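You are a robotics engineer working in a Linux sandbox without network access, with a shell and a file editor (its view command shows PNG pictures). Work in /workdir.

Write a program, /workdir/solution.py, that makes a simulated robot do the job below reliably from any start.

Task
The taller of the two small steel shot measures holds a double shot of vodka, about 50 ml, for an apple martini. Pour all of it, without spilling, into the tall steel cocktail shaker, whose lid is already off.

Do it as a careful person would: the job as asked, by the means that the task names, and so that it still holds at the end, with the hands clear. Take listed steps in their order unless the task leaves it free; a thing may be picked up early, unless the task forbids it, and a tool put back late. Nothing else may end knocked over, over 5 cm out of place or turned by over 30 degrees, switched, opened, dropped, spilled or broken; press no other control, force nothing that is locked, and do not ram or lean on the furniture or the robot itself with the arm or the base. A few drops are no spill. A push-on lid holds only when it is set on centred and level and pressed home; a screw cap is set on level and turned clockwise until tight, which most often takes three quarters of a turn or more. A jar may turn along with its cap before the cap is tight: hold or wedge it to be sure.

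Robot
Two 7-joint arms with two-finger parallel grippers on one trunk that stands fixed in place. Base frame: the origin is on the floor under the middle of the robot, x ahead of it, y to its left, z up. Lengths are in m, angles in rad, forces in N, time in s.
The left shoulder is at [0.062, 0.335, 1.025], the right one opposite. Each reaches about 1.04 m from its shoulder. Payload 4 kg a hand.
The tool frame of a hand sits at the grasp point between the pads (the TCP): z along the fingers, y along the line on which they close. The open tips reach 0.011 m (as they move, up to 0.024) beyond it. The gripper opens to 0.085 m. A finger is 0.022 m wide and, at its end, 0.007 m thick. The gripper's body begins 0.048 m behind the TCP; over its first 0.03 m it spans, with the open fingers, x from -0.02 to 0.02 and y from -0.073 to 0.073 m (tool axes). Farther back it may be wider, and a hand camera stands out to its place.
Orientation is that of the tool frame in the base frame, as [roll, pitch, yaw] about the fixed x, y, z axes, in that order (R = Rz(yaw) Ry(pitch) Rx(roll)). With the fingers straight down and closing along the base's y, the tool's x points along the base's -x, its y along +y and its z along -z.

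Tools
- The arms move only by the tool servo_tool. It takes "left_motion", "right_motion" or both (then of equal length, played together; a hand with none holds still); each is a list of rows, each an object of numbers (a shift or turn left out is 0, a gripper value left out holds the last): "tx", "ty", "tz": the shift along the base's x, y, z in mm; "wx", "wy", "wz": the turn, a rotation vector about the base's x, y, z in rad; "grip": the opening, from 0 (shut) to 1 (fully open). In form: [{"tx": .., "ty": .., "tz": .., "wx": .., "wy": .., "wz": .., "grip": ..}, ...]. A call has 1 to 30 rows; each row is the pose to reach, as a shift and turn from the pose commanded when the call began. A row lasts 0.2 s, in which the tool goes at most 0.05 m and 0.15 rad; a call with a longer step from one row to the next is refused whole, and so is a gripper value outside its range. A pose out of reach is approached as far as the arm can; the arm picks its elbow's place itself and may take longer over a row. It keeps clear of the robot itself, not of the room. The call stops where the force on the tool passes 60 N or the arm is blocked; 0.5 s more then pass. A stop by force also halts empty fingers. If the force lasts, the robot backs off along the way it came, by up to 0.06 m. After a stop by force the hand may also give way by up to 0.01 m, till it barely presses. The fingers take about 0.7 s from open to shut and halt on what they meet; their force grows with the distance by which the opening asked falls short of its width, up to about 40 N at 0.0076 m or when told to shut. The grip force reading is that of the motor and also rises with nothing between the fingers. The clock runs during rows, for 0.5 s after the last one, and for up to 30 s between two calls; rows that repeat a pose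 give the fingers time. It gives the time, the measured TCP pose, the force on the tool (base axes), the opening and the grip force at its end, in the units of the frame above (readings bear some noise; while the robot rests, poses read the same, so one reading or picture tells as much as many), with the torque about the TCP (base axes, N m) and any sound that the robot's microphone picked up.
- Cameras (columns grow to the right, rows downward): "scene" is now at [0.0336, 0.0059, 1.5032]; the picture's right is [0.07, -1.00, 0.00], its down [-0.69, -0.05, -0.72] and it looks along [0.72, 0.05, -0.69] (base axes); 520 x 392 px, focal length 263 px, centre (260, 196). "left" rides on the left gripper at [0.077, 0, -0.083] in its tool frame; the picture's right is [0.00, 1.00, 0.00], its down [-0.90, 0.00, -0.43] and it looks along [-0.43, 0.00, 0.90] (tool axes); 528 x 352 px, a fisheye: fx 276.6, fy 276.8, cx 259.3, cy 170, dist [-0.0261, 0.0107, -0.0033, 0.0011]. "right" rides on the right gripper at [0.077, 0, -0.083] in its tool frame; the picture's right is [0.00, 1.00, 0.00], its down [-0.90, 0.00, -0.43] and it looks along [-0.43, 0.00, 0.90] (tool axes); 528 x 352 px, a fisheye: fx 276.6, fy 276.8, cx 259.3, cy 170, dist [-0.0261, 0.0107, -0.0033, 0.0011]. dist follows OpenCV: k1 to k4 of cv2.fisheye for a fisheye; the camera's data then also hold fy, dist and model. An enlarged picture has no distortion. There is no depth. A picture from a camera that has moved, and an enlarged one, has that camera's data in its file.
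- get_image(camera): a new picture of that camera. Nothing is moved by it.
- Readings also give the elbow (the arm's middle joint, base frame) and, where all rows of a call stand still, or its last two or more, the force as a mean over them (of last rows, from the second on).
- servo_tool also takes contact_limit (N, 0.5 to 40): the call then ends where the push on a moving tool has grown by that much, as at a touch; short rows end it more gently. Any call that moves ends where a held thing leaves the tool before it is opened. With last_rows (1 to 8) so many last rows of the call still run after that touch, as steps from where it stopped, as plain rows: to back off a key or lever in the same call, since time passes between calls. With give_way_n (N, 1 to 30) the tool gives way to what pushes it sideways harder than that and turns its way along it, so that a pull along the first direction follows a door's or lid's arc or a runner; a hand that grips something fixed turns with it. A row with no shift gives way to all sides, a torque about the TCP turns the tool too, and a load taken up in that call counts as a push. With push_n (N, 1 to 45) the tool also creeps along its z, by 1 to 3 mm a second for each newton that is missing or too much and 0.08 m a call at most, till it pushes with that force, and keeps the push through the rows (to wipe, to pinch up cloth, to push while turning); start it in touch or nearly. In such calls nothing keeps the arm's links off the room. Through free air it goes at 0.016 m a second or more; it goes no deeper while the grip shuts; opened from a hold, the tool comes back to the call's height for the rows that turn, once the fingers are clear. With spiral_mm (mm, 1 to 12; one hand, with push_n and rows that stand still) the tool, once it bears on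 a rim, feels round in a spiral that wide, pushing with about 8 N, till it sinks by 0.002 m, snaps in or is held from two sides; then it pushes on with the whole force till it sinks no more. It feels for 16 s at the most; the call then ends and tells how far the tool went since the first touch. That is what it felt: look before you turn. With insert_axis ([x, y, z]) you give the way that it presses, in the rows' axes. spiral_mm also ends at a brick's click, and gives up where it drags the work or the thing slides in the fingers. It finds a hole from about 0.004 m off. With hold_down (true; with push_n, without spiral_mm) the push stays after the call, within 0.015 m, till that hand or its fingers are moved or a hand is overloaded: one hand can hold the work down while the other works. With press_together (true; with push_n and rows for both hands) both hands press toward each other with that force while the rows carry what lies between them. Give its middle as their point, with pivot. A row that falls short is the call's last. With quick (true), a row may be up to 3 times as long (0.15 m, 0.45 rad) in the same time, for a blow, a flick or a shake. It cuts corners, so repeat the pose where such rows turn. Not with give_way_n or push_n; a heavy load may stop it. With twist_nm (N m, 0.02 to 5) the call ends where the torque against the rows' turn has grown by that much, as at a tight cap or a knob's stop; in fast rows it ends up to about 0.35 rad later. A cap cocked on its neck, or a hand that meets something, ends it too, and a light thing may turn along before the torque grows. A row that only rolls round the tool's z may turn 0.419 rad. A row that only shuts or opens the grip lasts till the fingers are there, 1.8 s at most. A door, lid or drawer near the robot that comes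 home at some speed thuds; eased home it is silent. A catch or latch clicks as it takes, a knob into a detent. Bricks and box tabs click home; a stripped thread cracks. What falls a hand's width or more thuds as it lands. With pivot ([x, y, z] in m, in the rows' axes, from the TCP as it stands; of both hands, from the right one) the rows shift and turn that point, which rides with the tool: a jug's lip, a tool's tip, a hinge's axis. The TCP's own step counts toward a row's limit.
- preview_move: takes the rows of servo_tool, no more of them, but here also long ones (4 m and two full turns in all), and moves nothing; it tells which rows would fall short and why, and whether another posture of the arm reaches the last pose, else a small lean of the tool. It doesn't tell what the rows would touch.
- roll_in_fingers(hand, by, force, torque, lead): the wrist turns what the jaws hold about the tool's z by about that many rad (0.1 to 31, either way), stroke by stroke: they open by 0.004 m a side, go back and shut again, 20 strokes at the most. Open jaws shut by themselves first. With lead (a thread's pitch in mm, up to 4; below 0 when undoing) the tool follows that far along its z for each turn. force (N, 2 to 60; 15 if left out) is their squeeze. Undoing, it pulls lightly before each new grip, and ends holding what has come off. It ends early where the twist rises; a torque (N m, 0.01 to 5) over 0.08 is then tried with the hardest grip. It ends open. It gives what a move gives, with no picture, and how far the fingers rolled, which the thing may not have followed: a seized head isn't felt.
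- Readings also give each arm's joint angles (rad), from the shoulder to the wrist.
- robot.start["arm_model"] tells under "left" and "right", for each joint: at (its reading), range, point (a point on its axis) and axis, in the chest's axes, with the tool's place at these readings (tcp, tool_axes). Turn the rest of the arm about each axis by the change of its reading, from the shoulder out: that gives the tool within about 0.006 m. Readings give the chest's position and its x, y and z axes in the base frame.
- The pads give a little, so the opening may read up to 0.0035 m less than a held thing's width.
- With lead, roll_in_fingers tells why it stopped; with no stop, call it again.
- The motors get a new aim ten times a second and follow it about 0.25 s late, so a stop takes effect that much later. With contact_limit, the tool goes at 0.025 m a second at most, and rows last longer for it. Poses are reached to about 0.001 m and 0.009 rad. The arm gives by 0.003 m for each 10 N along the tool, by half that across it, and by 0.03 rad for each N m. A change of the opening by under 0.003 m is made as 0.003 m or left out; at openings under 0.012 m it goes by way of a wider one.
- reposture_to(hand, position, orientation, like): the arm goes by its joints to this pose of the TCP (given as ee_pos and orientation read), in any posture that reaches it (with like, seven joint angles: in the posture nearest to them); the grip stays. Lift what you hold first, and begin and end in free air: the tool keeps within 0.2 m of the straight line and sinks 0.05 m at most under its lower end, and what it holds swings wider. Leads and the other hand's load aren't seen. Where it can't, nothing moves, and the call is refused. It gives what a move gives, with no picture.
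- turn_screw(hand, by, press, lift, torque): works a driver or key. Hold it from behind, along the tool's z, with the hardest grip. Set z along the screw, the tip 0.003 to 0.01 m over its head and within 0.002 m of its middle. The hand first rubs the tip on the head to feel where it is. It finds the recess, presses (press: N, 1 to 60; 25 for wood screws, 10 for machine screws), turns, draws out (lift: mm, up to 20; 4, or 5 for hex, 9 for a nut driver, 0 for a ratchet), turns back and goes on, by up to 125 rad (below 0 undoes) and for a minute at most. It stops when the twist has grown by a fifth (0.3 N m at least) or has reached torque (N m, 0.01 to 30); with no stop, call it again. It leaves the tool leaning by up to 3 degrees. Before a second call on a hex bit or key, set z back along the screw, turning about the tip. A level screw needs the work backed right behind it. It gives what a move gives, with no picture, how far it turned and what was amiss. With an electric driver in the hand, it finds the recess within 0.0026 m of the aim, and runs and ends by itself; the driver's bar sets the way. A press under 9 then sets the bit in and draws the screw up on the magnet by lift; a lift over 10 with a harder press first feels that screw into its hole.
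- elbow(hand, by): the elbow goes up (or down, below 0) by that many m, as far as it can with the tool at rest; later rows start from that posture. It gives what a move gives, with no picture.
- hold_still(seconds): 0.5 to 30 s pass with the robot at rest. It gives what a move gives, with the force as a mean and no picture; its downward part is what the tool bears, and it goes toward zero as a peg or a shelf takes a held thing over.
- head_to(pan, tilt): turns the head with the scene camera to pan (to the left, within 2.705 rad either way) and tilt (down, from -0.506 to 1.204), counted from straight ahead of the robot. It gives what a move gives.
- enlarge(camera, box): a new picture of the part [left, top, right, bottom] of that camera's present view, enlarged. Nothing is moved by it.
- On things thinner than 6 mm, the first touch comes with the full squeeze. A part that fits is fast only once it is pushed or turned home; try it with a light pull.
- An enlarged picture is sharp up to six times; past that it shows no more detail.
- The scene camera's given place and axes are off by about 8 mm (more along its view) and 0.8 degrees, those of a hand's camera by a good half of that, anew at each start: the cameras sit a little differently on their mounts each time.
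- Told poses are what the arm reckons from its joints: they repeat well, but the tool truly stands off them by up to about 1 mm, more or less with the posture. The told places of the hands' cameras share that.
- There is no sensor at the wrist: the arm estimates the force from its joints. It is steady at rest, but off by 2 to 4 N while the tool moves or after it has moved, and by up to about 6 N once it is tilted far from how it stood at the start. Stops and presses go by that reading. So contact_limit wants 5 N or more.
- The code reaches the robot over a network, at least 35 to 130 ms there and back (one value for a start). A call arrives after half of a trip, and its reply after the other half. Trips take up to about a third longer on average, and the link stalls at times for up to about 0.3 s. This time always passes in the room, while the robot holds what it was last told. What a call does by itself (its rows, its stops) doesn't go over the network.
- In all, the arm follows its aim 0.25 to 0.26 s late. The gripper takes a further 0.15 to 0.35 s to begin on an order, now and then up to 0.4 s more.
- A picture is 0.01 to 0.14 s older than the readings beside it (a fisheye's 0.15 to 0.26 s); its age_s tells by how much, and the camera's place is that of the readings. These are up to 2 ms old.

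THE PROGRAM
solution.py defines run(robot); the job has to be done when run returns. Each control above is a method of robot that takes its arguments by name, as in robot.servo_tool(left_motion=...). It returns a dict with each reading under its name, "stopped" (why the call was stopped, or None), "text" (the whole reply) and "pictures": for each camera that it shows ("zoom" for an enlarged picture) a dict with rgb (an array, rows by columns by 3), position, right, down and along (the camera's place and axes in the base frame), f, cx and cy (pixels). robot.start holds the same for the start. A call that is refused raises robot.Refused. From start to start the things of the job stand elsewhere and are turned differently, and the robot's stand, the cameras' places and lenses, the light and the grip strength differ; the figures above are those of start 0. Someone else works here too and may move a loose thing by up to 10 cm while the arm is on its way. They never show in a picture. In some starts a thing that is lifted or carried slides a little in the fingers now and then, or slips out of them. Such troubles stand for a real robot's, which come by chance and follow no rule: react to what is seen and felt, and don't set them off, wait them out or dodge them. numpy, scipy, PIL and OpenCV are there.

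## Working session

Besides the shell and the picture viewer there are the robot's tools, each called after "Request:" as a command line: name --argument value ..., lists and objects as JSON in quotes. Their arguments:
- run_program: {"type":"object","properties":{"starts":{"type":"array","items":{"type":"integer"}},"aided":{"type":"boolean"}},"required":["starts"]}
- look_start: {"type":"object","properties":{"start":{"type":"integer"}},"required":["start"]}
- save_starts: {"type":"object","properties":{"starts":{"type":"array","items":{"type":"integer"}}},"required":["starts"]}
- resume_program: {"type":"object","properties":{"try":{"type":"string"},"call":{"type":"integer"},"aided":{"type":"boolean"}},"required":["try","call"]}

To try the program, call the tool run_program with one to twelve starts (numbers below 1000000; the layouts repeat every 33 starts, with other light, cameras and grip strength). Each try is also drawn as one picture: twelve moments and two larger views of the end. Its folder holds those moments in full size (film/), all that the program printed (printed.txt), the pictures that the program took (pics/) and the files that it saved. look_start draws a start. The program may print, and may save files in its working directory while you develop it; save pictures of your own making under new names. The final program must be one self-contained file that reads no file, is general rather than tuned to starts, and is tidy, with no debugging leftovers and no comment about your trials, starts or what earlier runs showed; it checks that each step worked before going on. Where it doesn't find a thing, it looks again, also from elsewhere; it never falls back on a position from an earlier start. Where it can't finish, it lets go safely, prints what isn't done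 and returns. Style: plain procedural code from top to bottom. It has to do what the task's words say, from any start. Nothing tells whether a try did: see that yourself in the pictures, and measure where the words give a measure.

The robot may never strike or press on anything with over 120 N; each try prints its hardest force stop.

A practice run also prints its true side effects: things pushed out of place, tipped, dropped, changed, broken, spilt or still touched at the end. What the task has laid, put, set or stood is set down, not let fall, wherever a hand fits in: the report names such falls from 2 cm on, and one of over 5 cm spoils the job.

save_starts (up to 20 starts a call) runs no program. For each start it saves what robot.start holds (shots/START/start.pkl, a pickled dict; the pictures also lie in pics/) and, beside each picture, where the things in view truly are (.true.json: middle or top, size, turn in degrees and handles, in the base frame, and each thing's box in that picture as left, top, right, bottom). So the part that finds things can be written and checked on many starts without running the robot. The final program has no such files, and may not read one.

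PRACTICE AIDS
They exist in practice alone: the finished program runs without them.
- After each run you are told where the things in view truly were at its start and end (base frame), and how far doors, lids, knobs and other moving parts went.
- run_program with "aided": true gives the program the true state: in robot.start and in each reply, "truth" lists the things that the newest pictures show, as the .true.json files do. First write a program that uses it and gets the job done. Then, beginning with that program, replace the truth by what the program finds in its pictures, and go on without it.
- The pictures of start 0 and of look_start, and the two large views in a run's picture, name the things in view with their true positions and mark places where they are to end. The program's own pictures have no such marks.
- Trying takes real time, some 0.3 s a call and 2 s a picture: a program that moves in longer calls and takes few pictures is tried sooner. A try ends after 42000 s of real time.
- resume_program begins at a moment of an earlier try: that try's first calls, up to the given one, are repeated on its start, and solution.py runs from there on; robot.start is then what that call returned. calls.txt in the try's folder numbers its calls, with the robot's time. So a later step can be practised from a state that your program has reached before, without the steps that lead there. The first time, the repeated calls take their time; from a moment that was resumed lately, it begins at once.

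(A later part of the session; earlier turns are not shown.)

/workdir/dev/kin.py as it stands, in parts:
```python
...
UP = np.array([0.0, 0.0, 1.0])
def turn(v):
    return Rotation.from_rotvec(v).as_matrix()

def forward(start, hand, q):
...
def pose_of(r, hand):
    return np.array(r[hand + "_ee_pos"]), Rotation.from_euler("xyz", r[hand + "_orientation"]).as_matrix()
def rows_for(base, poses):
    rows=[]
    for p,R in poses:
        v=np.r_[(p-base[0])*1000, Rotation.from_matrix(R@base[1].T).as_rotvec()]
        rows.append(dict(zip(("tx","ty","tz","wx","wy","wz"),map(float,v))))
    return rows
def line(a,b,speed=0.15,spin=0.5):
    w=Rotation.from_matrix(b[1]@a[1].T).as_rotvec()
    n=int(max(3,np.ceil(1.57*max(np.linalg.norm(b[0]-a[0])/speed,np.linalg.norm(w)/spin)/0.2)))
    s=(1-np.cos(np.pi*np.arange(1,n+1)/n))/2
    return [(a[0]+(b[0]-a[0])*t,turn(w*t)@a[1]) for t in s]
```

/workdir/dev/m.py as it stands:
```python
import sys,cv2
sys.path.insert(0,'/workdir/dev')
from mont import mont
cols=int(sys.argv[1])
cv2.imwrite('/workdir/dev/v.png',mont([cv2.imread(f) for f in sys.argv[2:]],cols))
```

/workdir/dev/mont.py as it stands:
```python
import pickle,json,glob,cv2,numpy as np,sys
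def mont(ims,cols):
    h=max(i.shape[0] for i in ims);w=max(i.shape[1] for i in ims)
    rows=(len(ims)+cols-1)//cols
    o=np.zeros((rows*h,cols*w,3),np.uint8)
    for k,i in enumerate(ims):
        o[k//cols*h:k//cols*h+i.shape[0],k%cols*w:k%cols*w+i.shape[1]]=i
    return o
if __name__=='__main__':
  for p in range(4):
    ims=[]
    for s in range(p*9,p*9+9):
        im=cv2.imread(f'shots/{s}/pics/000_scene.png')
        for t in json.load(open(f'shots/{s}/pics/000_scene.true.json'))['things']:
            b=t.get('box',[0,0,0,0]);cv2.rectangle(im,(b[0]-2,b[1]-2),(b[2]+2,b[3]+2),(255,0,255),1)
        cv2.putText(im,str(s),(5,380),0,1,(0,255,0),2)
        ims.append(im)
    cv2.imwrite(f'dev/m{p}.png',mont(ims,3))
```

Request:
run_program --starts '[0]' --aided true

```text
start 0: the program ran to its end; ended at 87 s after 56 calls; force stops 0; side effects: none; picture: runs/004_start0/film.png
truly, at the start (base frame, m): double shot measure middle [0.608, 0.225, 0.958], turned -130.0 degrees; cocktail shaker middle [0.79, -0.087, 0.988], turned -127.0 degrees
truly, at the end (base frame, m): double shot measure middle [0.609, 0.226, 0.958], turned -130.0 degrees; cocktail shaker middle [0.79, -0.087, 0.988], turned -127.0 degrees; measuring teaspoon middle [0.646, 0.343, 0.923], turned -36.0 degrees; measuring jug middle [0.564, 0.525, 0.974], turned -33.0 degrees; measuring tablespoon middle [0.711, 0.395, 0.925], turned -41.0 degrees; single shot measure middle [0.785, 0.467, 0.933], turned -55.0 degrees; bar spoon middle [0.849, 0.198, 0.932], turned -50.0 degrees
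 3.2] 0.0364 37.1 [] [{'name': 'double shot measure', 'centre': [0.609, 0.226, 0.964], 'size': [0.037, 0.037, 0.076], 'yaw': -130.0, 'tilt': 0, 'foot_top_z': [0.926, 1.002]}]
move 80.2 stopped in row 12 (left hand): the force on the tool changed by as much as was asked; the commanded pose now lies on the row's line, as far along as the tool got [0.6077, 0.2251, 0.9568] [-3.142, -1.309, -0.599] [-0.166, 0.691, 0.061, 2.327, 0.846, -1.251, -0.124] [-1.8, 5.2, 3.5] 0.0364 37.7 [] [{'name': 'double shot measure', 'centre': [0.609, 0.226, 0.958], 'size': [0.037, 0.037, 0.076], 'yaw': -130.0, 'tilt': 0, 'foot_top_z': [0.92, 0.996]}]
time: 80.2
left_ee_pos: [0.6077, 0.2251, 0.9568]
left_orientation: [-3.142, -1.309, -0.599]
left_force: [-1.8, 5.2, 3.5]
left_torque: [0.17, 0.1, -0.46]
left_opening: 0.0364
left_grasp_force: 37.7
left_joint angles: [-0.166, 0.691, 0.061, 2.327, 0.846, -1.251, -0.124]
left_elbow: [0.3239, 0.38, 1.3489]
right_ee_pos: [0.0517, -0.6765, 1.2236]
right_orientation: [-3.14, -0.141, -1.599]
right_force: [1.4, 0.0, 2.3]
right_torque: [0.27, 0.32, -0.19]
right_opening: 0.0852
right_grasp_force: 0.0
right_joint angles: [-0.969, -0.019, 0.62, 1.316, 0.012, 1.7, -0.009]
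right_elbow: [0.052, -0.3301, 1.4462]
left joints allow a turn about the tool's z of: [3.84, -5.76]
chest position: [0.0001, 0.0001, 1.0247]
chest axes: [[1.0, 0.0, 0.0], [0.0, 1.0, 0.0], [0.0, 0.0, 1.0]]
head pan, tilt: [0.066, 0.764]
stopped in row 12 (left hand): the force on the tool changed by as much as was asked; the commanded pose now lies on the row's line, as far along as the tool got
grip 82.8 None [0.6076, 0.2252, 0.9565] [3.138, -1.307, -0.595] [-0.168, 0.691, 0.061, 2.327, 0.846, -1.251, -0.126] [-1.8, 5.1, 2.6] 0.0852 0.2 [] [{'name': 'double shot measure', 'centre': [0.609, 0.226, 0.958], 'size': [0.037, 0.037, 0.076], 'yaw': -130.0, 'tilt': 0, 'foot_top_z': [0.92, 0.996]}]
move 84.2 None [0.5582, 0.2585, 0.9776] [3.14, -1.307, -0.595] [-0.297, 0.604, 0.101, 2.443, 1.005, -1.302, -0.119] [-1.1, 5.2, 1.3] 0.0852 0.0 [] [{'name': 'double shot measure', 'centre': [0.609, 0.226, 0.958], 'size': [0.037, 0.037, 0.076], 'yaw': -130.0, 'tilt': 0, 'foot_top_z': [0.92, 0.996]}]
move 86.6 None [0.5088, 0.2937, 1.1262] [-3.128, -1.314, -0.612] [-0.449, 0.084, 0.147, 2.351, 1.443, -1.14, -0.728] [-2.3, 4.6, 1.4] 0.0852 0.1 [] [{'name': 'double shot measure', 'centre': [0.609, 0.226, 0.958], 'size': [0.037, 0.037, 0.076], 'yaw': -130.0, 'tilt': 0, 'foot_top_z': [0.92, 0.996]}]
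```

```bash
cd /workdir && cut -c1-330 runs/004_start0/printed.txt | sed "s/'name': 'double shot measure', //; s/'size': [^]]*\], //" | head -30; ls runs/004_start0/pics/*.png | xargs -n1 basename | tr '\n' ' '; F=($(ls runs/004_start0/pics/*.png | tail -n +4)); python3 dev/m.py 3 ${F[@]:0:12}; cp dev/v.png dev/v1.png;  python3 dev/m.py 3 $(ls ${F[@]:12} | grep -v scene | head -12)
```

```text
posture 8.3 None [0.0504, 0.6771, 1.2234] [3.14, -0.136, 1.602] [-0.866, -0.017, 0.728, 1.312, 0.01, 1.705, -0.003] [1.6, 0.0, -0.6] 0.0852 0.1 [] [{'centre': [0.608, 0.225, 0.958], 'yaw': -130.0, 'tilt': 0, 'foot_top_z': [0.92, 0.996]}]
posture 16.1 None [0.0514, -0.6765, 1.2236] [-3.14, -0.141, -1.6] [-0.97, -0.019, 0.62, 1.316, 0.01, 1.7, -0.009] [2.4, -1.5, 0.6] 0.0852 0.0 [] [{'centre': [0.608, 0.225, 0.958], 'yaw': -130.0, 'tilt': 0, 'foot_top_z': [0.92, 0.996]}]
[[-0.37794369  0.07741136  0.21696597  2.3475881   1.45285952 -1.14032195
  -0.74584962]] [4.73027336e-16]
posture 18.9 None [0.3835, 0.4558, 1.2235] [3.14, -0.143, 0.379] [-0.255, -0.003, 0.12, 1.304, -0.002, 1.698, -0.002] [-0.1, 1.5, 0.6] 0.0852 0.1 [] [{'centre': [0.608, 0.225, 0.958], 'yaw': -130.0, 'tilt': 0, 'foot_top_z': [0.92, 0.996]}]
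posture 27.8 None [0.5091, 0.2928, 1.1268] [-3.119, -1.311, -0.619] [-0.311, 0.077, 0.288, 2.353, 1.447, -1.145, -0.737] [-0.8, 5.6, 3.2] 0.0852 0.1 [] [{'centre': [0.608, 0.225, 0.958], 'yaw': -130.0, 'tilt': 0, 'foot_top_z': [0.92, 0.996]}]
move 30.2 None [0.5586, 0.2588, 0.977] [3.128, -1.309, -0.594] [-0.281, 0.609, 0.131, 2.435, 1.026, -1.318, -0.134] [-2.5, 5.3, 2.7] 0.0852 0.0 [] [{'centre': [0.608, 0.225, 0.958], 'yaw': -130.0, 'tilt': 0, 'foot_top_z': [0.92, 0.996]}]
move 32.8 None [0.6076, 0.2249, 0.9569] [3.126, -1.307, -0.583] [-0.145, 0.689, 0.091, 2.327, 0.85, -1.264, -0.143] [-2.2, 5.2, 2.9] 0.0852 0.1 [] [{'centre': [0.608, 0.225, 0.958], 'yaw': -130.0, 'tilt': 0, 'foot_top_z': [0.92, 0.996]}]
grip 36.5 None [0.6074, 0.225, 0.9569] [3.126, -1.307, -0.583] [-0.145, 0.689, 0.091, 2.327, 0.848, -1.264, -0.141] [-2.3, 5.8, 3.0] 0.0364 38.0 [] [{'centre': [0.609, 0.225, 0.958], 'yaw': -130.0, 'tilt': 0, 'foot_top_z': [0.92, 0.996]}]
move 40.6 None [0.6086, 0.2247, 1.1178] [-3.128, -1.309, -0.613] [-0.178, 0.239, 0.038, 2.176, 1.134, -0.89, -0.674] [-2.8, 5.4, 1.9] 0.0364 38.4 [] [{'centre': [0.61, 0.225, 1.12], 'yaw': -130.0, 'tilt': 1, 'foot_top_z': [1.082, 1.158]}]
move 47.2 None [0.7983, -0.054, 1.111] [3.136, -1.304, -0.778] [0.236, 0.728, -0.147, 1.339, 1.208, -0.421, -0.955] [-2.9, 6.1, 1.3] 0.0364 38.0 [] [{'centre': [0.8, -0.053, 1.113], 'yaw': -140.0, 'tilt': 0, 'foot_top_z': [1.075, 1.151]}]
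move 48.8 None [0.8093, -0.0682, 1.1108] [3.141, -1.311, -0.799] [0.241, 0.768, -0.161, 1.267, 1.276, -0.412, -1.014] [-3.1, 6.3, 0.4] 0.0364 38.4 [] [{'centre': [0.811, -0.067, 1.113], 'yaw': -141.0, 'tilt': 0, 'foot_top_z': [1.075, 1.151]}]
move 51.5 None [0.8175, -0.0602, 1.1125] [-2.196, -1.138, -1.705] [0.339, 0.749, -0.016, 1.302, 1.047, -0.405, -0.548] [-1.6, 4.6, 1.6] 0.0364 38.2 [] [{'centre': [0.818, -0.06, 1.114], 'yaw': -142.0, 'tilt': 20, 'foot_top_z': [1.072, 1.157]}]
move 54.3 None [0.824, -0.0541, 1.1171] [-1.866, -0.833, -1.983] [0.497, 0.749, 0.229, 1.351, 0.764, -0.48, -0.089] [-2.2, 6.0, 1.9] 0.0364 38.4 [] [{'centre': [0.824, -0.055, 1.118], 'yaw': -143.0, 'tilt': 40, 'foot_top_z': [1.076, 1.16]}]
move 57.1 None [0.8269, -0.0512, 1.1248] [-1.718, -0.501, -2.067] [0.661, 0.778, 0.471, 1.398, 0.538, -0.571, 0.298] [-2.0, 4.4, 2.5] 0.0364 37.9 [] [{'centre': [0.826, -0.053, 1.125], 'yaw': -146.0, 'tilt': 60, 'foot_top_z': [1.088, 1.161]}]
move 60.0 None [0.826, -0.0522, 1.1301] [-1.642, -0.257, -2.105] [0.745, 0.819, 0.611, 1.428, 0.429, -0.663, 0.539] [-2.7, 5.6, 1.7] 0.0364 37.9 [] [{'centre': [0.825, -0.055, 1.129], 'yaw': -157.0, 'tilt': 75, 'foot_top_z': [1.1, 1.158]}]
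move 62.8 None [0.8237, -0.0545, 1.1352] [-1.569, 0.007, -2.11] [0.843, 0.885, 0.778, 1.457, 0.307, -0.77, 0.764] [-3.6, 6.3, 2.0] 0.0364 37.7 [] [{'centre': [0.823, -0.057, 1.133], 'yaw': 127.0, 'tilt': 91, 'foot_top_z': [1.113, 1.154]}]
move 65.6 None [0.8134, -0.064, 1.1502] [-1.417, 0.501, -2.064] [0.949, 1.014, 1.004, 1.487, 0.143, -0.949, 1.155] [-2.2, 5.2, 3.5] 0.0364 37.5 [] [{'centre': [0.813, -0.066, 1.147], 'yaw': 55.0, 'tilt': 120, 'foot_top_z': [1.11, 1.183]}]
move 70.4 None [0.8088, -0.0688, 1.1112] [3.129, -1.309, -0.785] [0.237, 0.768, -0.173, 1.267, 1.285, -0.401, -1.021] [-2.1, 6.4, 2.2] 0.0364 37.6 [] [{'centre': [0.811, -0.068, 1.113], 'yaw': -141.0, 'tilt': 0, 'foot_top_z': [1.075, 1.152]}]
move 74.9 None [0.6083, 0.2254, 1.116] [-3.129, -1.312, -0.62] [-0.197, 0.248, 0.026, 2.178, 1.14, -0.906, -0.665] [-1.6, 4.6, 3.7] 0.0364 37.7 [] [{'centre': [0.61, 0.226, 1.118], 'yaw': -130.0, 'tilt': 1, 'foot_top_z': [1.08, 1.157]}]
move 77.2 None [0.6085, 0.225, 0.9627] [3.118, -1.309, -0.576] [-0.166, 0.672, 0.063, 2.323, 0.853, -1.239, -0.147] [-1.3, 6.1, 3.2] 0.0364 37.1 [] [{'centre': [0.609, 0.226, 0.964], 'yaw': -130.0, 'tilt': 0, 'foot_top_z': [0.926, 1.002]}]
move 80.2 stopped in row 12 (left hand): the force on the tool changed by as much as was asked; the commanded pose now lies on the row's line, as far along as the tool got [0.6077, 0.2251, 0.9568] [-3.142, -1.309, -0.599] [-0.166, 0.691, 0.061, 2.327, 0.846, -1.251, -0.124] [-1.8, 5.2, 3.5] 0.0364 37.7 [] [{'name': 'double shot 
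time: 80.2
left_ee_pos: [0.6077, 0.2251, 0.9568]
left_orientation: [-3.142, -1.309, -0.599]
left_force: [-1.8, 5.2, 3.5]
left_torque: [0.17, 0.1, -0.46]
left_opening: 0.0364
left_grasp_force: 37.7
left_joint angles: [-0.166, 0.691, 0.061, 2.327, 0.846, -1.251, -0.124]
000_left.png 000_right.png 000_scene.png 005_scene.png 006_left.png 010_left.png 012_left.png 013_zoom.png 016_left.png 018_left.png 019_zoom.png 020_scene.png 021_zoom.png 023_left.png 027_left.png 029_left.png 030_scene.png 031_zoom.png 033_left.png 034_scene.png 035_zoom.png 037_left.png 038_scene.png 039_zoom.png 041_left.png 042_scene.png 043_zoom.png 045_left.png 046_scene.png 047_zoom.png 049_left.png 050_scene.png 051_zoom.png 053_left.png 063_left.png 064_zoom.png 
```

View /workdir/dev/v1.png

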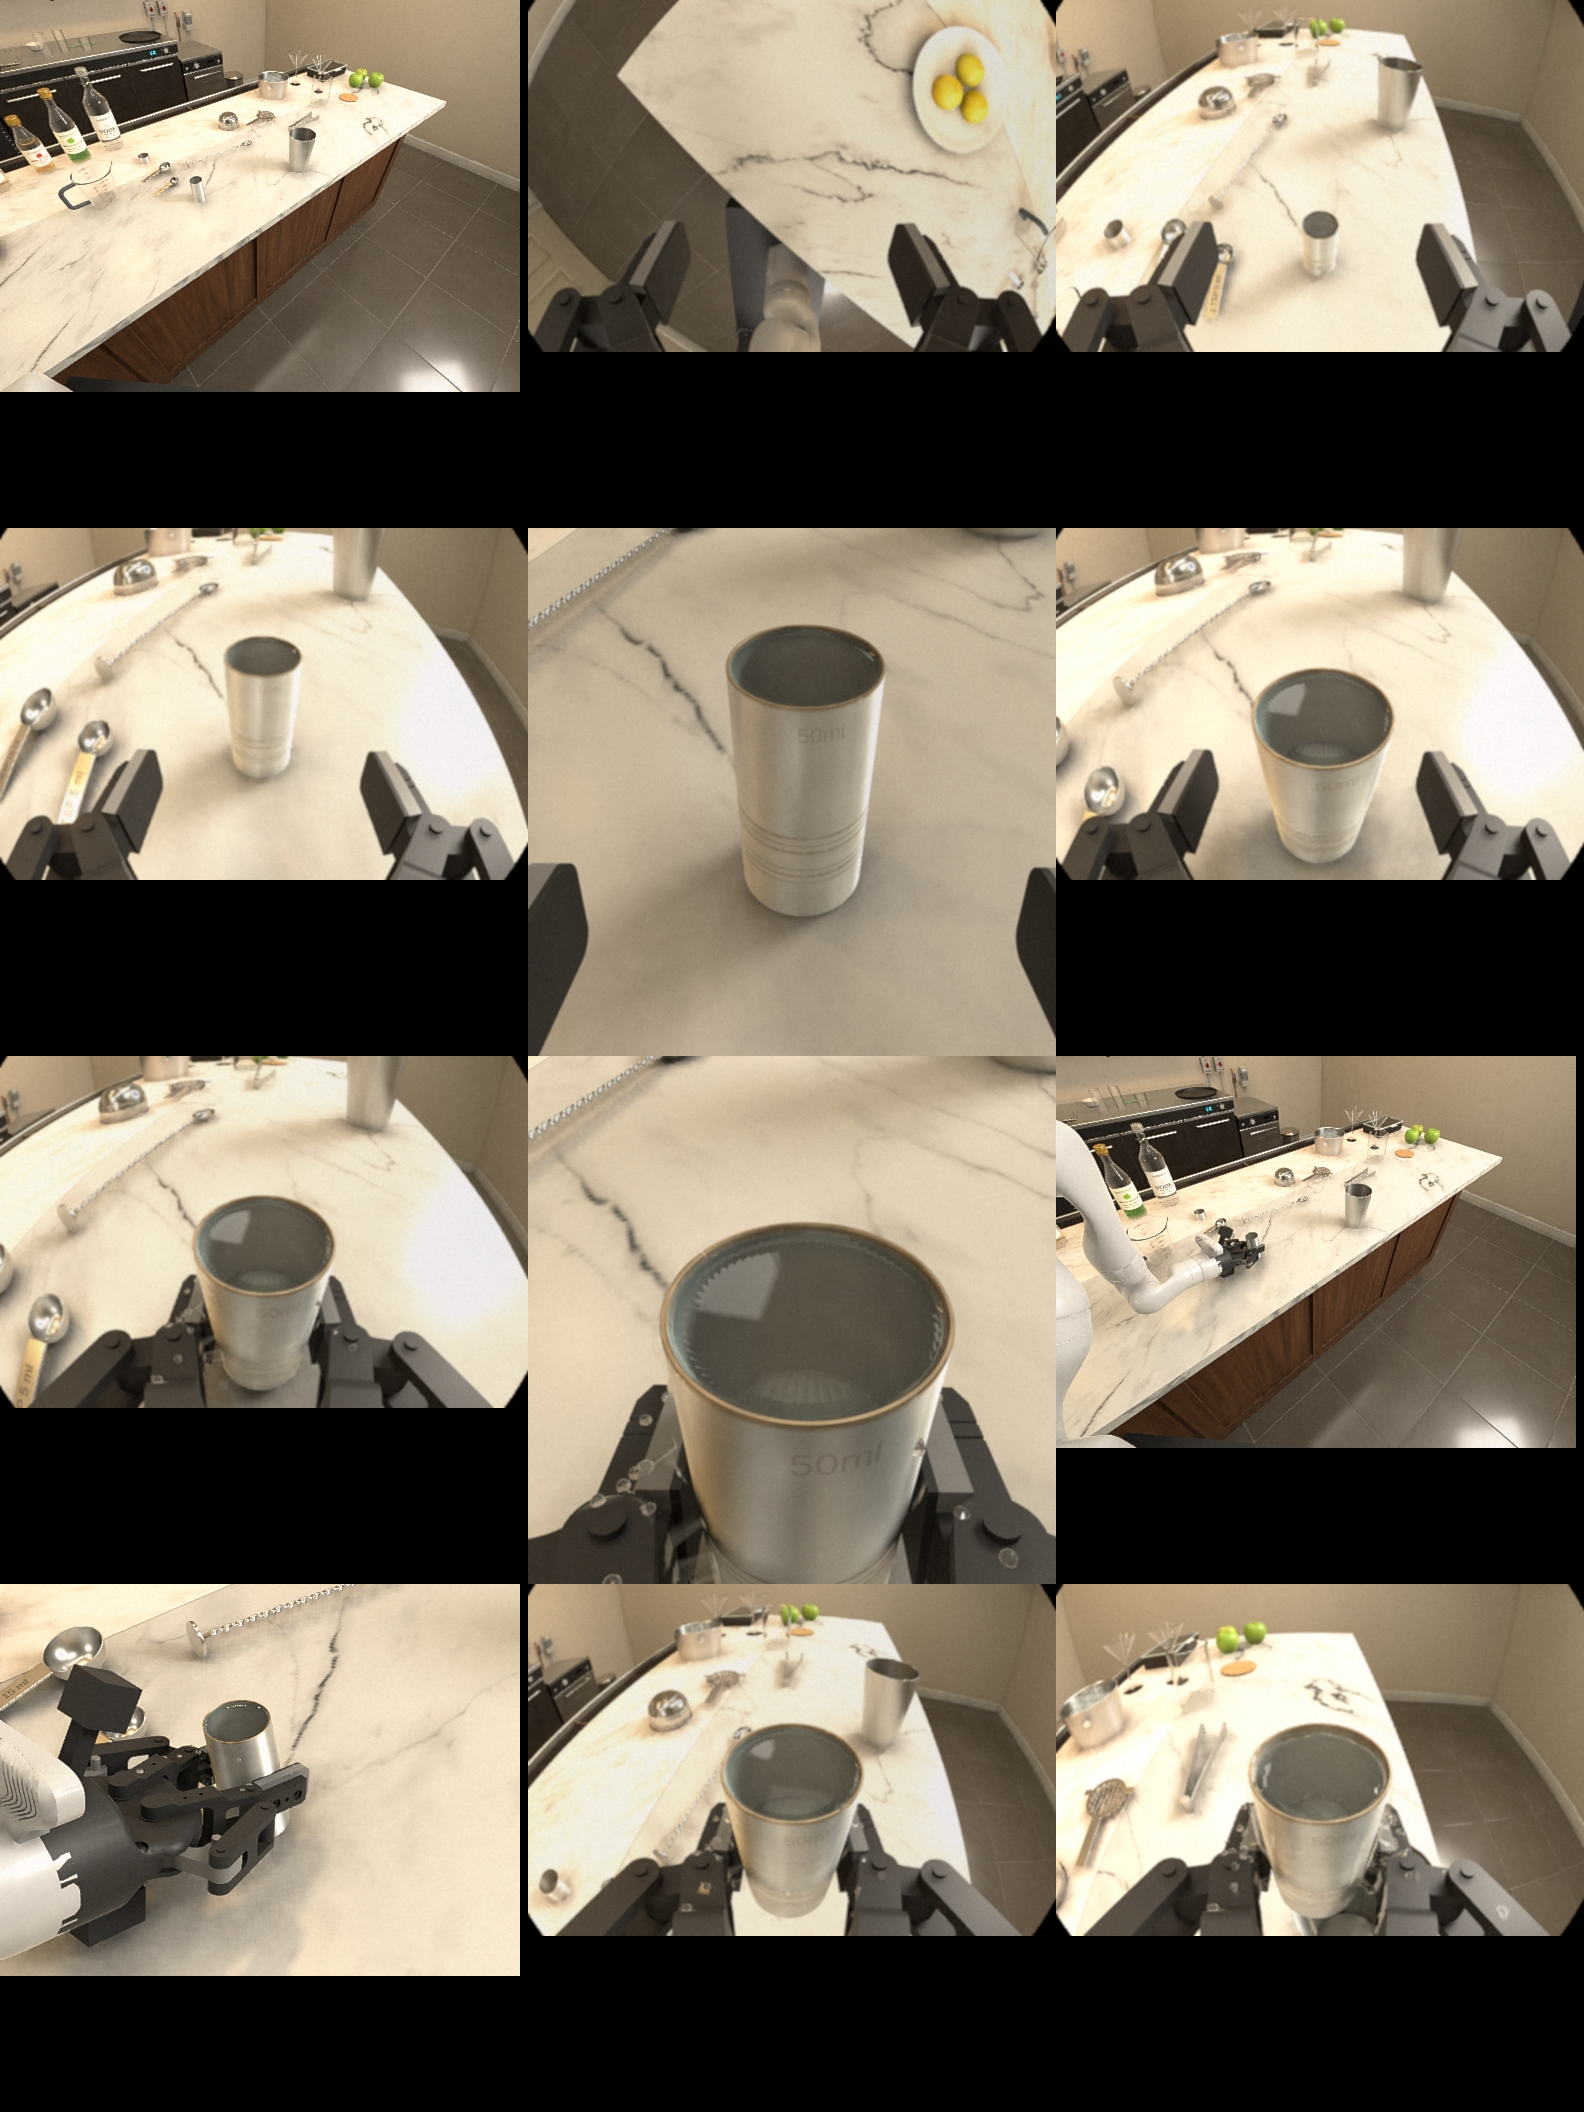

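View /workdir/dev/v.png

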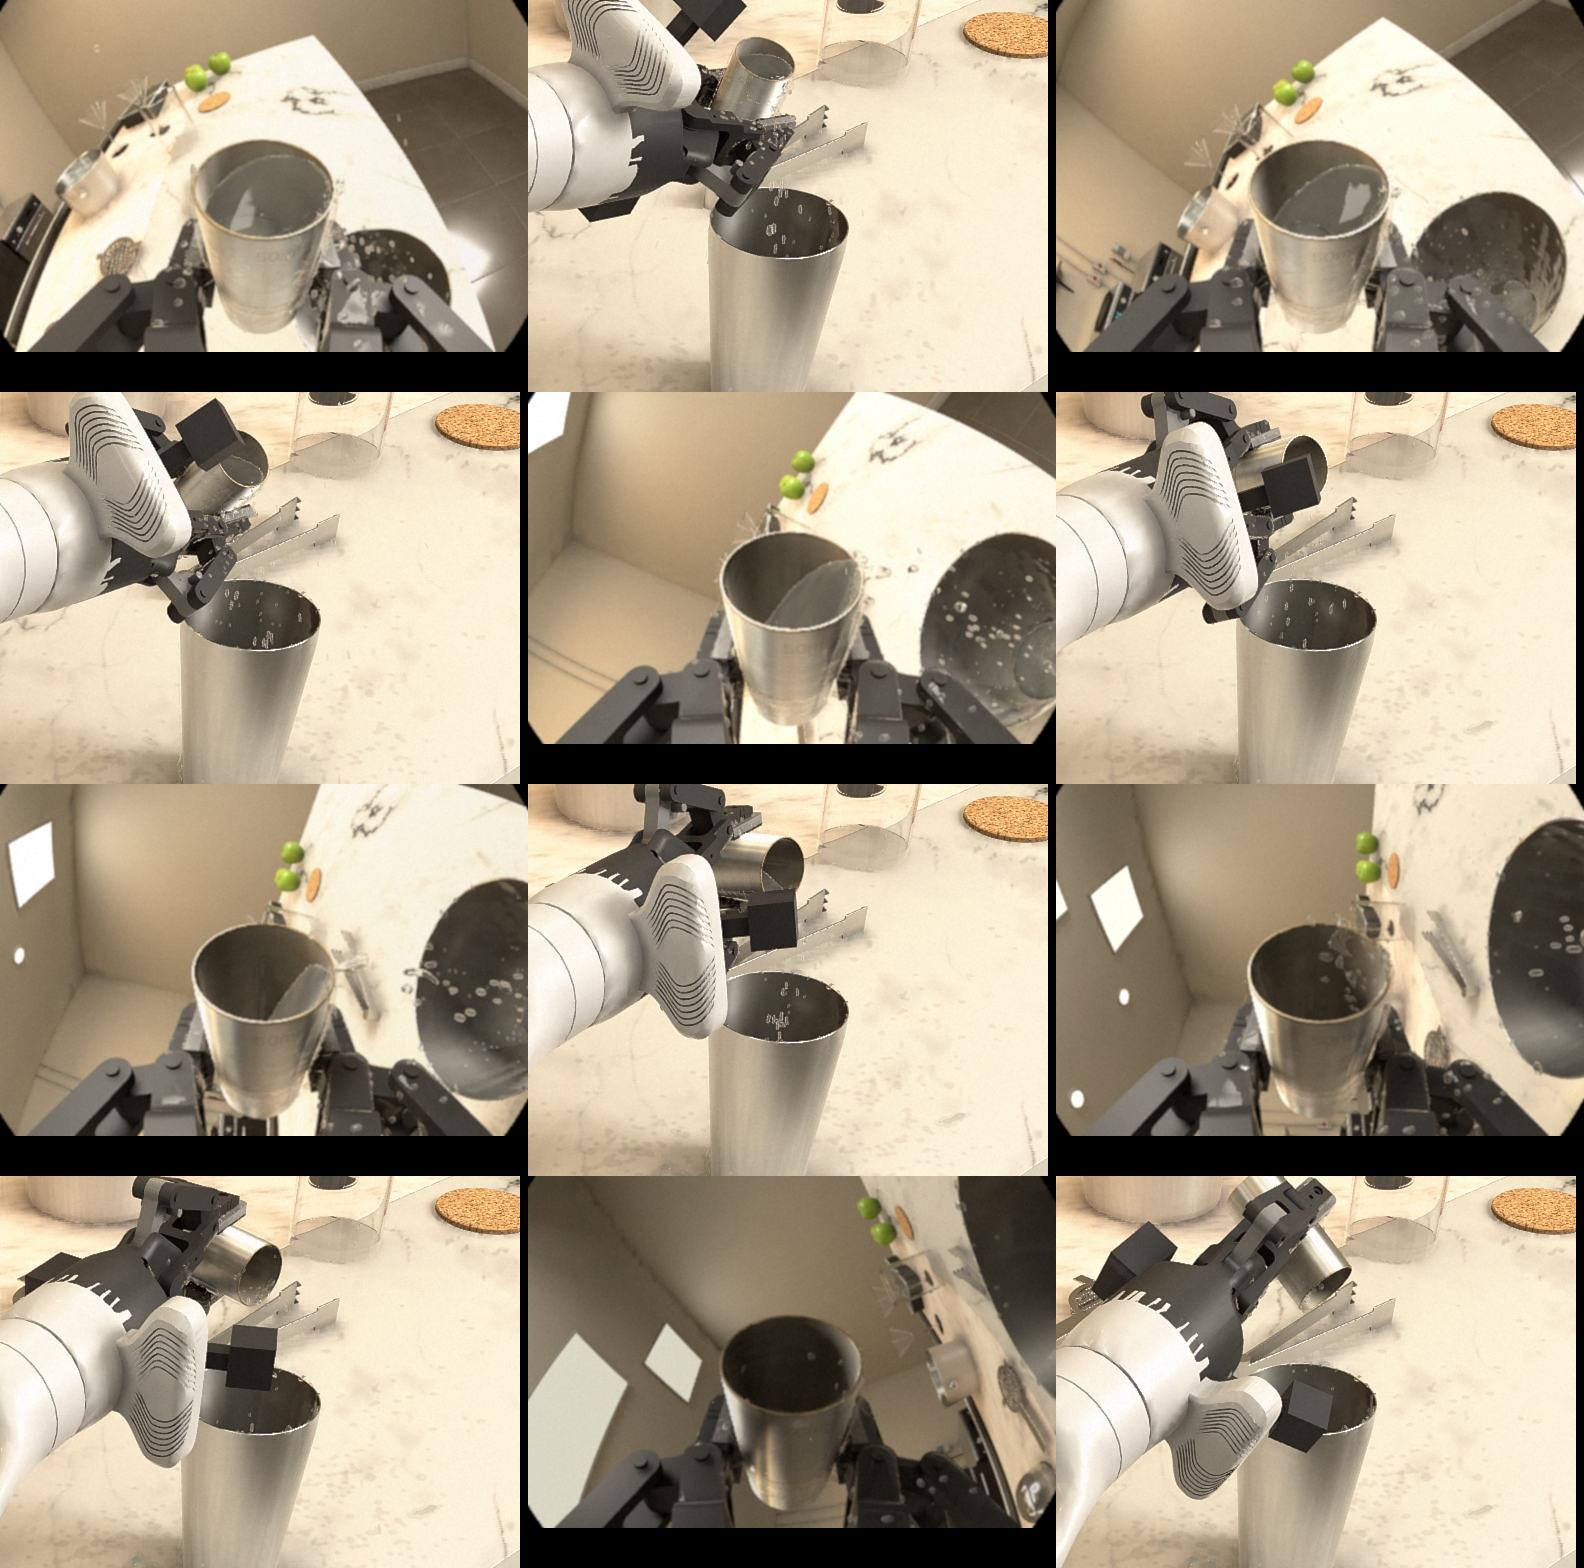

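```bash
cd /workdir && cat runs/004_start0/calls.txt | head -24 | tr '\n' ';'; cat > dev/h.py <<'E'
def harness(robot):
    s=robot.start; S={'r':s if 'time' in s else robot.hold_still(seconds=0.5)}
    def log(tag,hand):
        r=S['r']; print(tag,r['time'],r['stopped'],r[hand+'_ee_pos'],r[hand+'_orientation'],r[hand+'_force'],r[hand+'_opening'],r[hand+'_grasp_force'],[ (k,v) for k,v in r.items() if 'reach' in k or 'sound' in k],[(t['centre'],t['tilt']) for t in r['truth'] if 'double' in t['name']])
    def posture(hand,q):
        p,R,_,_=forward(s,hand,q)
        S['r']=robot.reposture_to(hand=hand,position=p[0].tolist(),orientation=Rotation.from_matrix(R[0]).as_euler('xyz').tolist(),like=list(map(float,q)))
        log('posture',hand)
    def play(hand,poses,**kw):
        for i in range(0,len(poses),30):
            S['r']=robot.servo_tool(**{hand+'_motion':rows_for(pose_of(S['r'],hand),poses[i:i+30])},**kw); log('move',hand)
    def go(hand,p,R,**kw): play(hand,line(pose_of(S['r'],hand),(p,R),**kw))
    def grip(hand,ws):
        S['r']=robot.servo_tool(**{hand+'_motion':[dict(grip=w/85.) for w in ws]}); log('grip %s'%ws[-1],hand)
    def zoom(cam,pt,half):
        c=robot.get_image(camera=cam)['pictures'][cam]
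        d=pt-c['position'];z=d@c['along']
        u=c['cx']+c['f']*(d@c['right'])/z;v=c['cy']+c['f']*(d@c['down'])/z;h=half*c['f']/z
        robot.enlarge(camera=cam,box=[int(u-h),int(v-h*.75),int(u+h),int(v+h*.75)])
    def cup(hand): robot.enlarge(camera=hand,box=[140,104,388,352])
    return S,log,posture,play,go,grip,zoom,cup
E
cat > dev/exp3.py <<'E'
def run(robot):
    S,log,posture,play,go,grip,zoom,cup=harness(robot)
    hand='left'
    grip(hand,[70,55,47]);
    for w in (43.5,40.3,37.1,33.9,30.7,27.5,0):
        grip(hand,[w]);cup(hand)
E
cat dev/kin.py dev/h.py dev/exp3.py > solution.py
```

```text
1 8.3 s reposture_to;2 16.1 s reposture_to;3 16.2 s get_image;4 16.3 s get_image;5 18.9 s reposture_to;6 27.8 s reposture_to;7 27.9 s get_image;8 30.2 s servo_tool;9 30.3 s get_image;10 30.4 s enlarge;11 32.8 s servo_tool;12 32.9 s get_image;13 36.5 s servo_tool;14 36.5 s get_image;15 36.6 s enlarge;16 36.7 s get_image;17 36.8 s enlarge;18 40.6 s servo_tool;19 40.6 s get_image;20 47.2 s servo_tool;21 48.8 s servo_tool;22 48.9 s get_image;23 51.5 s servo_tool;24 51.5 s get_image;
```

Request:
resume_program --try "runs/004_start0" --call 12 --aided true

```text
start 0: the program ran to its end; ended at 44 s after 15 calls; force stops 0; side effects: double measure is still touched; picture: runs/005_start0/film.png
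truly, at the start (base frame, m): double shot measure middle [0.608, 0.225, 0.958], turned -130.0 degrees; cocktail shaker middle [0.79, -0.087, 0.988], turned -127.0 degrees
truly, at the end (base frame, m): double shot measure middle [0.609, 0.226, 0.958], turned -130.0 degrees; cocktail shaker middle [0.79, -0.087, 0.988], turned -127.0 degrees; measuring teaspoon middle [0.646, 0.343, 0.923], turned -36.0 degrees; measuring tablespoon middle [0.711, 0.395, 0.925], turned -41.0 degrees; bar spoon middle [0.849, 0.198, 0.932], turned -50.0 degrees; measuring jug middle [0.564, 0.525, 0.974], turned -33.0 degrees; single shot measure middle [0.785, 0.467, 0.933], turned -55.0 degrees
grip 47 34.9 None [0.6075, 0.2249, 0.9566] [3.126, -1.307, -0.583] [-2.1, 5.1, 3.0] 0.0472 0.1 [] [([0.608, 0.225, 0.958], 0)]
grip 43.5 36.1 None [0.6075, 0.2249, 0.9566] [3.126, -1.307, -0.583] [-2.0, 5.5, 3.0] 0.0432 0.1 [] [([0.608, 0.225, 0.958], 0)]
grip 40.3 37.5 None [0.6075, 0.2249, 0.9567] [3.126, -1.307, -0.583] [-2.2, 5.3, 2.8] 0.0404 0.1 [] [([0.608, 0.225, 0.958], 0)]
grip 37.1 38.9 None [0.6075, 0.2249, 0.9567] [3.126, -1.307, -0.583] [-1.9, 5.2, 2.5] 0.0372 0.1 [] [([0.608, 0.225, 0.958], 0)]
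grip 33.9 40.2 None [0.6075, 0.2249, 0.9567] [3.126, -1.307, -0.583] [-2.1, 5.2, 3.2] 0.0364 19.2 [] [([0.609, 0.225, 0.958], 0)]
grip 30.7 41.6 None [0.6075, 0.2249, 0.9567] [3.126, -1.307, -0.583] [-1.8, 5.3, 2.8] 0.0364 23.5 [] [([0.609, 0.225, 0.958], 0)]
grip 27.5 43.0 None [0.6075, 0.2249, 0.9567] [3.126, -1.307, -0.583] [-1.8, 5.1, 2.8] 0.0364 39.1 [] [([0.609, 0.226, 0.958], 0)]
grip 0 43.8 None [0.6074, 0.2249, 0.9567] [3.126, -1.307, -0.583] [-2.0, 5.2, 2.6] 0.0364 38.8 [] [([0.609, 0.226, 0.958], 0)]
```

```bash
cd /workdir && cat > dev/m.py <<'E'
import sys,cv2
sys.path.insert(0,'/workdir/dev')
from mont import mont
cols=int(sys.argv[1])
o=mont([cv2.imread(f) for f in sys.argv[2:]],cols)
k=min(1,1600/o.shape[1])
cv2.imwrite('/workdir/dev/v.png',cv2.resize(o,None,fx=k,fy=k,interpolation=cv2.INTER_AREA))
E
python3 dev/m.py 4 runs/005_start0/pics/*zoom.png; ls runs/005_start0/pics/*.png
```

```text
runs/005_start0/pics/017_left.png
runs/005_start0/pics/020_zoom.png
runs/005_start0/pics/022_zoom.png
runs/005_start0/pics/025_zoom.png
runs/005_start0/pics/027_zoom.png
runs/005_start0/pics/029_zoom.png
runs/005_start0/pics/031_zoom.png
runs/005_start0/pics/033_zoom.png
```

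View /workdir/dev/v.png

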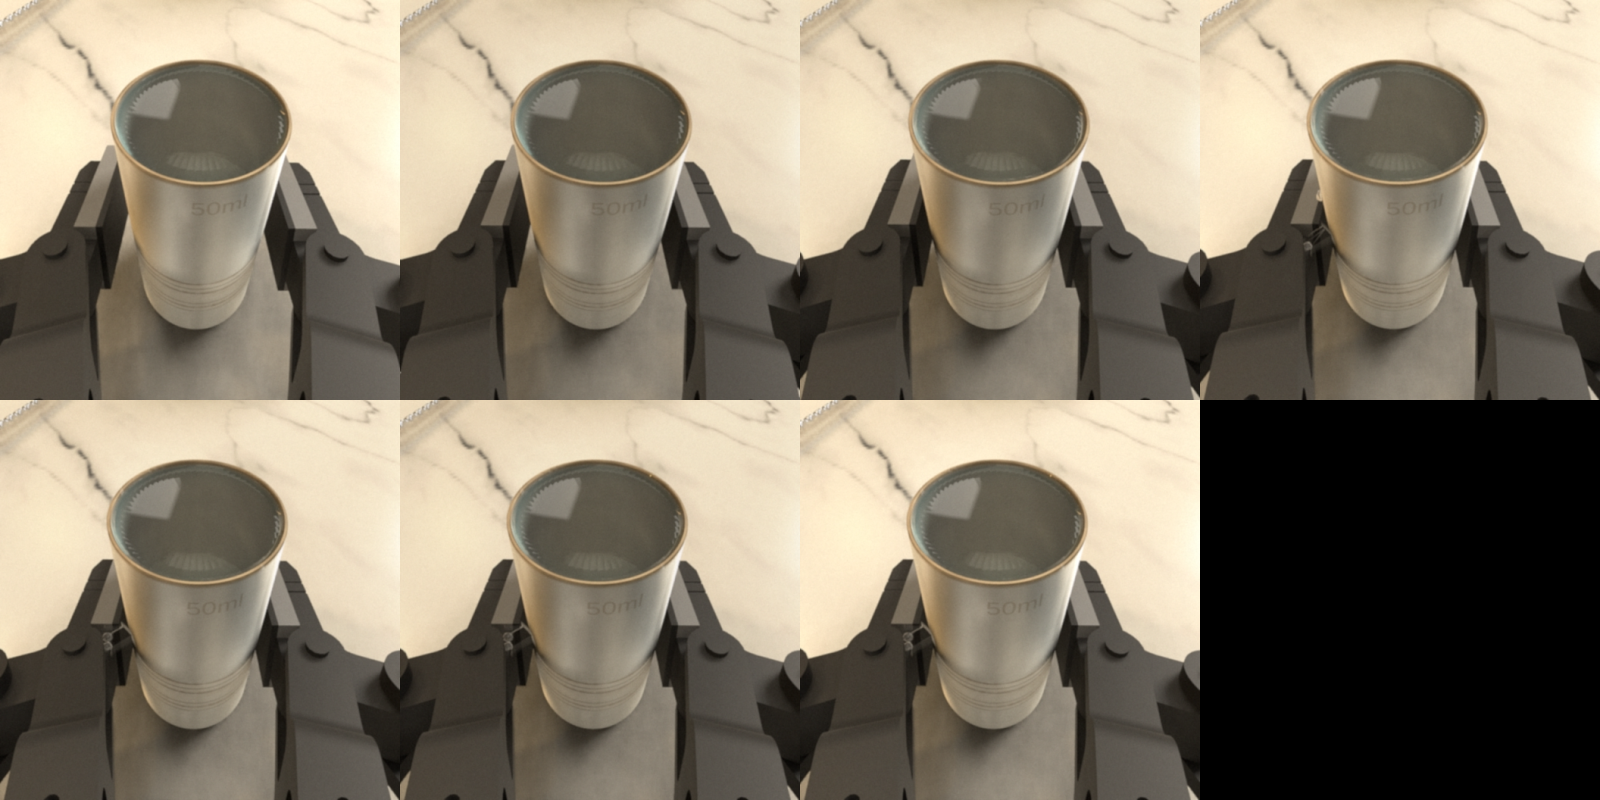

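```bash
cd /workdir; cat runs/005_start0/calls.txt | tail -3; cat > dev/exp4.py <<'E'
def run(robot):
    S,log,posture,play,go,grip,zoom,cup=harness(robot)
    hand='left'
    p,R=pose_of(S['r'],hand)
    go(hand,p+UP*.16,R,speed=0.04);cup(hand)
    go(hand,p+UP*.16+[0.1,-0.15,0],R,speed=0.04);cup(hand)
    go(hand,p+UP*.16,R,speed=0.02);cup(hand)
    go(hand,p+UP*.16+[0.1,-0.15,0],R,speed=0.08);cup(hand)
    p,R=pose_of(S['r'],hand)
    zoom('scene',p-0.08*R[:,2],0.16)
    go(hand,p,turn(-R[:,1]*np.radians(20))@R,spin=0.1);cup(hand)
    zoom('scene',p,0.1)
    robot.hold_still(seconds=2)
    zoom('scene',p-UP*.2,0.1)
E
cat dev/kin.py dev/h.py dev/exp4.py > solution.py
```

```text
25 43.0 s enlarge
26 43.8 s servo_tool
27 43.9 s enlarge
```

Request:
resume_program --try "runs/005_start0" --call 26 --aided true

```text
start 0: the program ran to its end; ended at 90 s after 21 calls; force stops 0; side effects: spilled 5 ml or g; double measure is still touched; something was spilt; picture: runs/006_start0/film.png
truly, at the start (base frame, m): double shot measure middle [0.608, 0.225, 0.958], turned -130.0 degrees; cocktail shaker middle [0.79, -0.087, 0.988], turned -127.0 degrees
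truly, at the end (base frame, m): double shot measure middle [0.71, 0.075, 1.12], turned -130.0 degrees; cocktail shaker middle [0.79, -0.087, 0.988], turned -127.0 degrees; bar spoon middle [0.849, 0.198, 0.932], turned -50.0 degrees; measuring teaspoon middle [0.646, 0.343, 0.923], turned -36.0 degrees; measuring tablespoon middle [0.711, 0.395, 0.925], turned -41.0 degrees; shaker lid middle [1.068, 0.205, 0.948], turned -45.0 degrees; single shot measure middle [0.785, 0.467, 0.933], turned -55.0 degrees
move 50.4 None [0.6083, 0.2253, 1.1164] [3.124, -1.307, -0.583] [-2.1, 5.9, 2.0] 0.0364 38.8 [] [([0.61, 0.226, 1.118], 0)]
move 51.4 None [0.6066, 0.2245, 1.1164] [3.123, -1.307, -0.572] [-2.6, 5.3, 1.5] 0.0364 39.1 [] [([0.608, 0.226, 1.118], 0)]
move 58.0 None [0.7008, 0.0852, 1.1168] [3.122, -1.305, -0.581] [-2.0, 5.8, 1.7] 0.0364 39.3 [] [([0.702, 0.085, 1.119], 0)]
move 59.8 None [0.7069, 0.0753, 1.1168] [3.122, -1.305, -0.583] [-2.9, 7.2, 1.5] 0.0364 39.2 [] [([0.708, 0.076, 1.119], 0)]
move 66.5 None [0.6696, 0.1322, 1.1164] [3.14, -1.312, -0.598] [-1.8, 4.4, 0.7] 0.0364 38.8 [] [([0.671, 0.133, 1.119], 0)]
move 73.0 None [0.6135, 0.2164, 1.1178] [3.12, -1.306, -0.58] [-2.3, 5.6, 2.7] 0.0364 38.8 [] [([0.615, 0.217, 1.12], 0)]
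move 75.8 None [0.6076, 0.2253, 1.1167] [3.121, -1.305, -0.571] [-1.7, 4.4, 0.8] 0.0364 38.9 [] [([0.609, 0.226, 1.119], 0)]
move 80.1 None [0.7071, 0.075, 1.1167] [3.134, -1.309, -0.594] [-2.8, 6.0, 1.6] 0.0364 39.3 [] [([0.709, 0.075, 1.119], 0)]
move 86.5 None [0.707, 0.0747, 1.1166] [-3.142, -0.959, -0.602] [-2.2, 5.0, 0.4] 0.0364 39.3 [] [([0.71, 0.074, 1.12], 20)]
```

```bash
cd /workdir && python3 dev/m.py 4 runs/006_start0/pics/*zoom.png
```

```text
(no output)
```

View /workdir/dev/v.png

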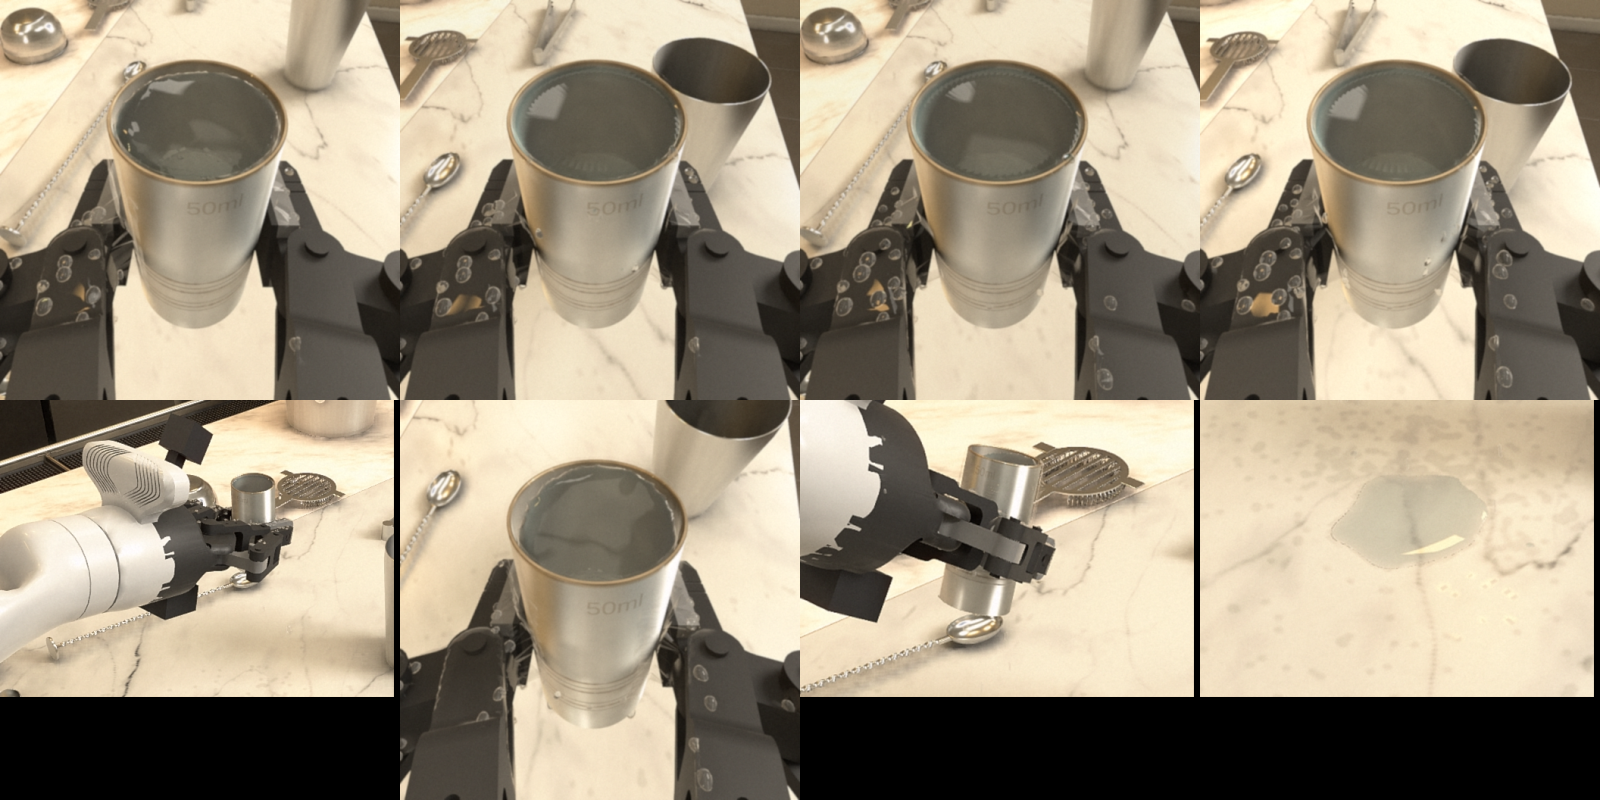

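```bash
cd /workdir && cat >> dev/h.py <<'E'
def smooth(n,kind=1):
    t=np.arange(1,n+1)/n
    return (1-np.cos(np.pi*t))/2 if kind==1 else t-np.sin(2*np.pi*t)/2/np.pi
def rel(robot,S,hand,d,w=(0,0,0),n=30,kind=1):
    rows=[dict(zip(("tx","ty","tz","wx","wy","wz"),map(float,np.r_[np.array(d)*1000,w]*s))) for s in smooth(n,kind)]
    S['r']=robot.servo_tool(**{hand+'_motion':rows})
E
cat > dev/exp4.py <<'E'
def run(robot):
    S,log,posture,play,go,grip,zoom,cup=harness(robot)
    hand='left'
    for d in ([0,0,.02],[0,0,.14],[.03,-.04,0],[.07,-.11,0],[-.1,.15,0],[.15,-.25,0],[-.1,.15,0]):
        rel(robot,S,hand,d);log('m',hand);cup(hand)
    p,R=pose_of(S['r'],hand)
    rel(robot,S,hand,[0,0,0],-R[:,1]*np.radians(11));log('m',hand);cup(hand)
    robot.hold_still(seconds=2)
E
cat dev/kin.py dev/h.py dev/exp4.py > solution.py
```

```text
(no output)
```

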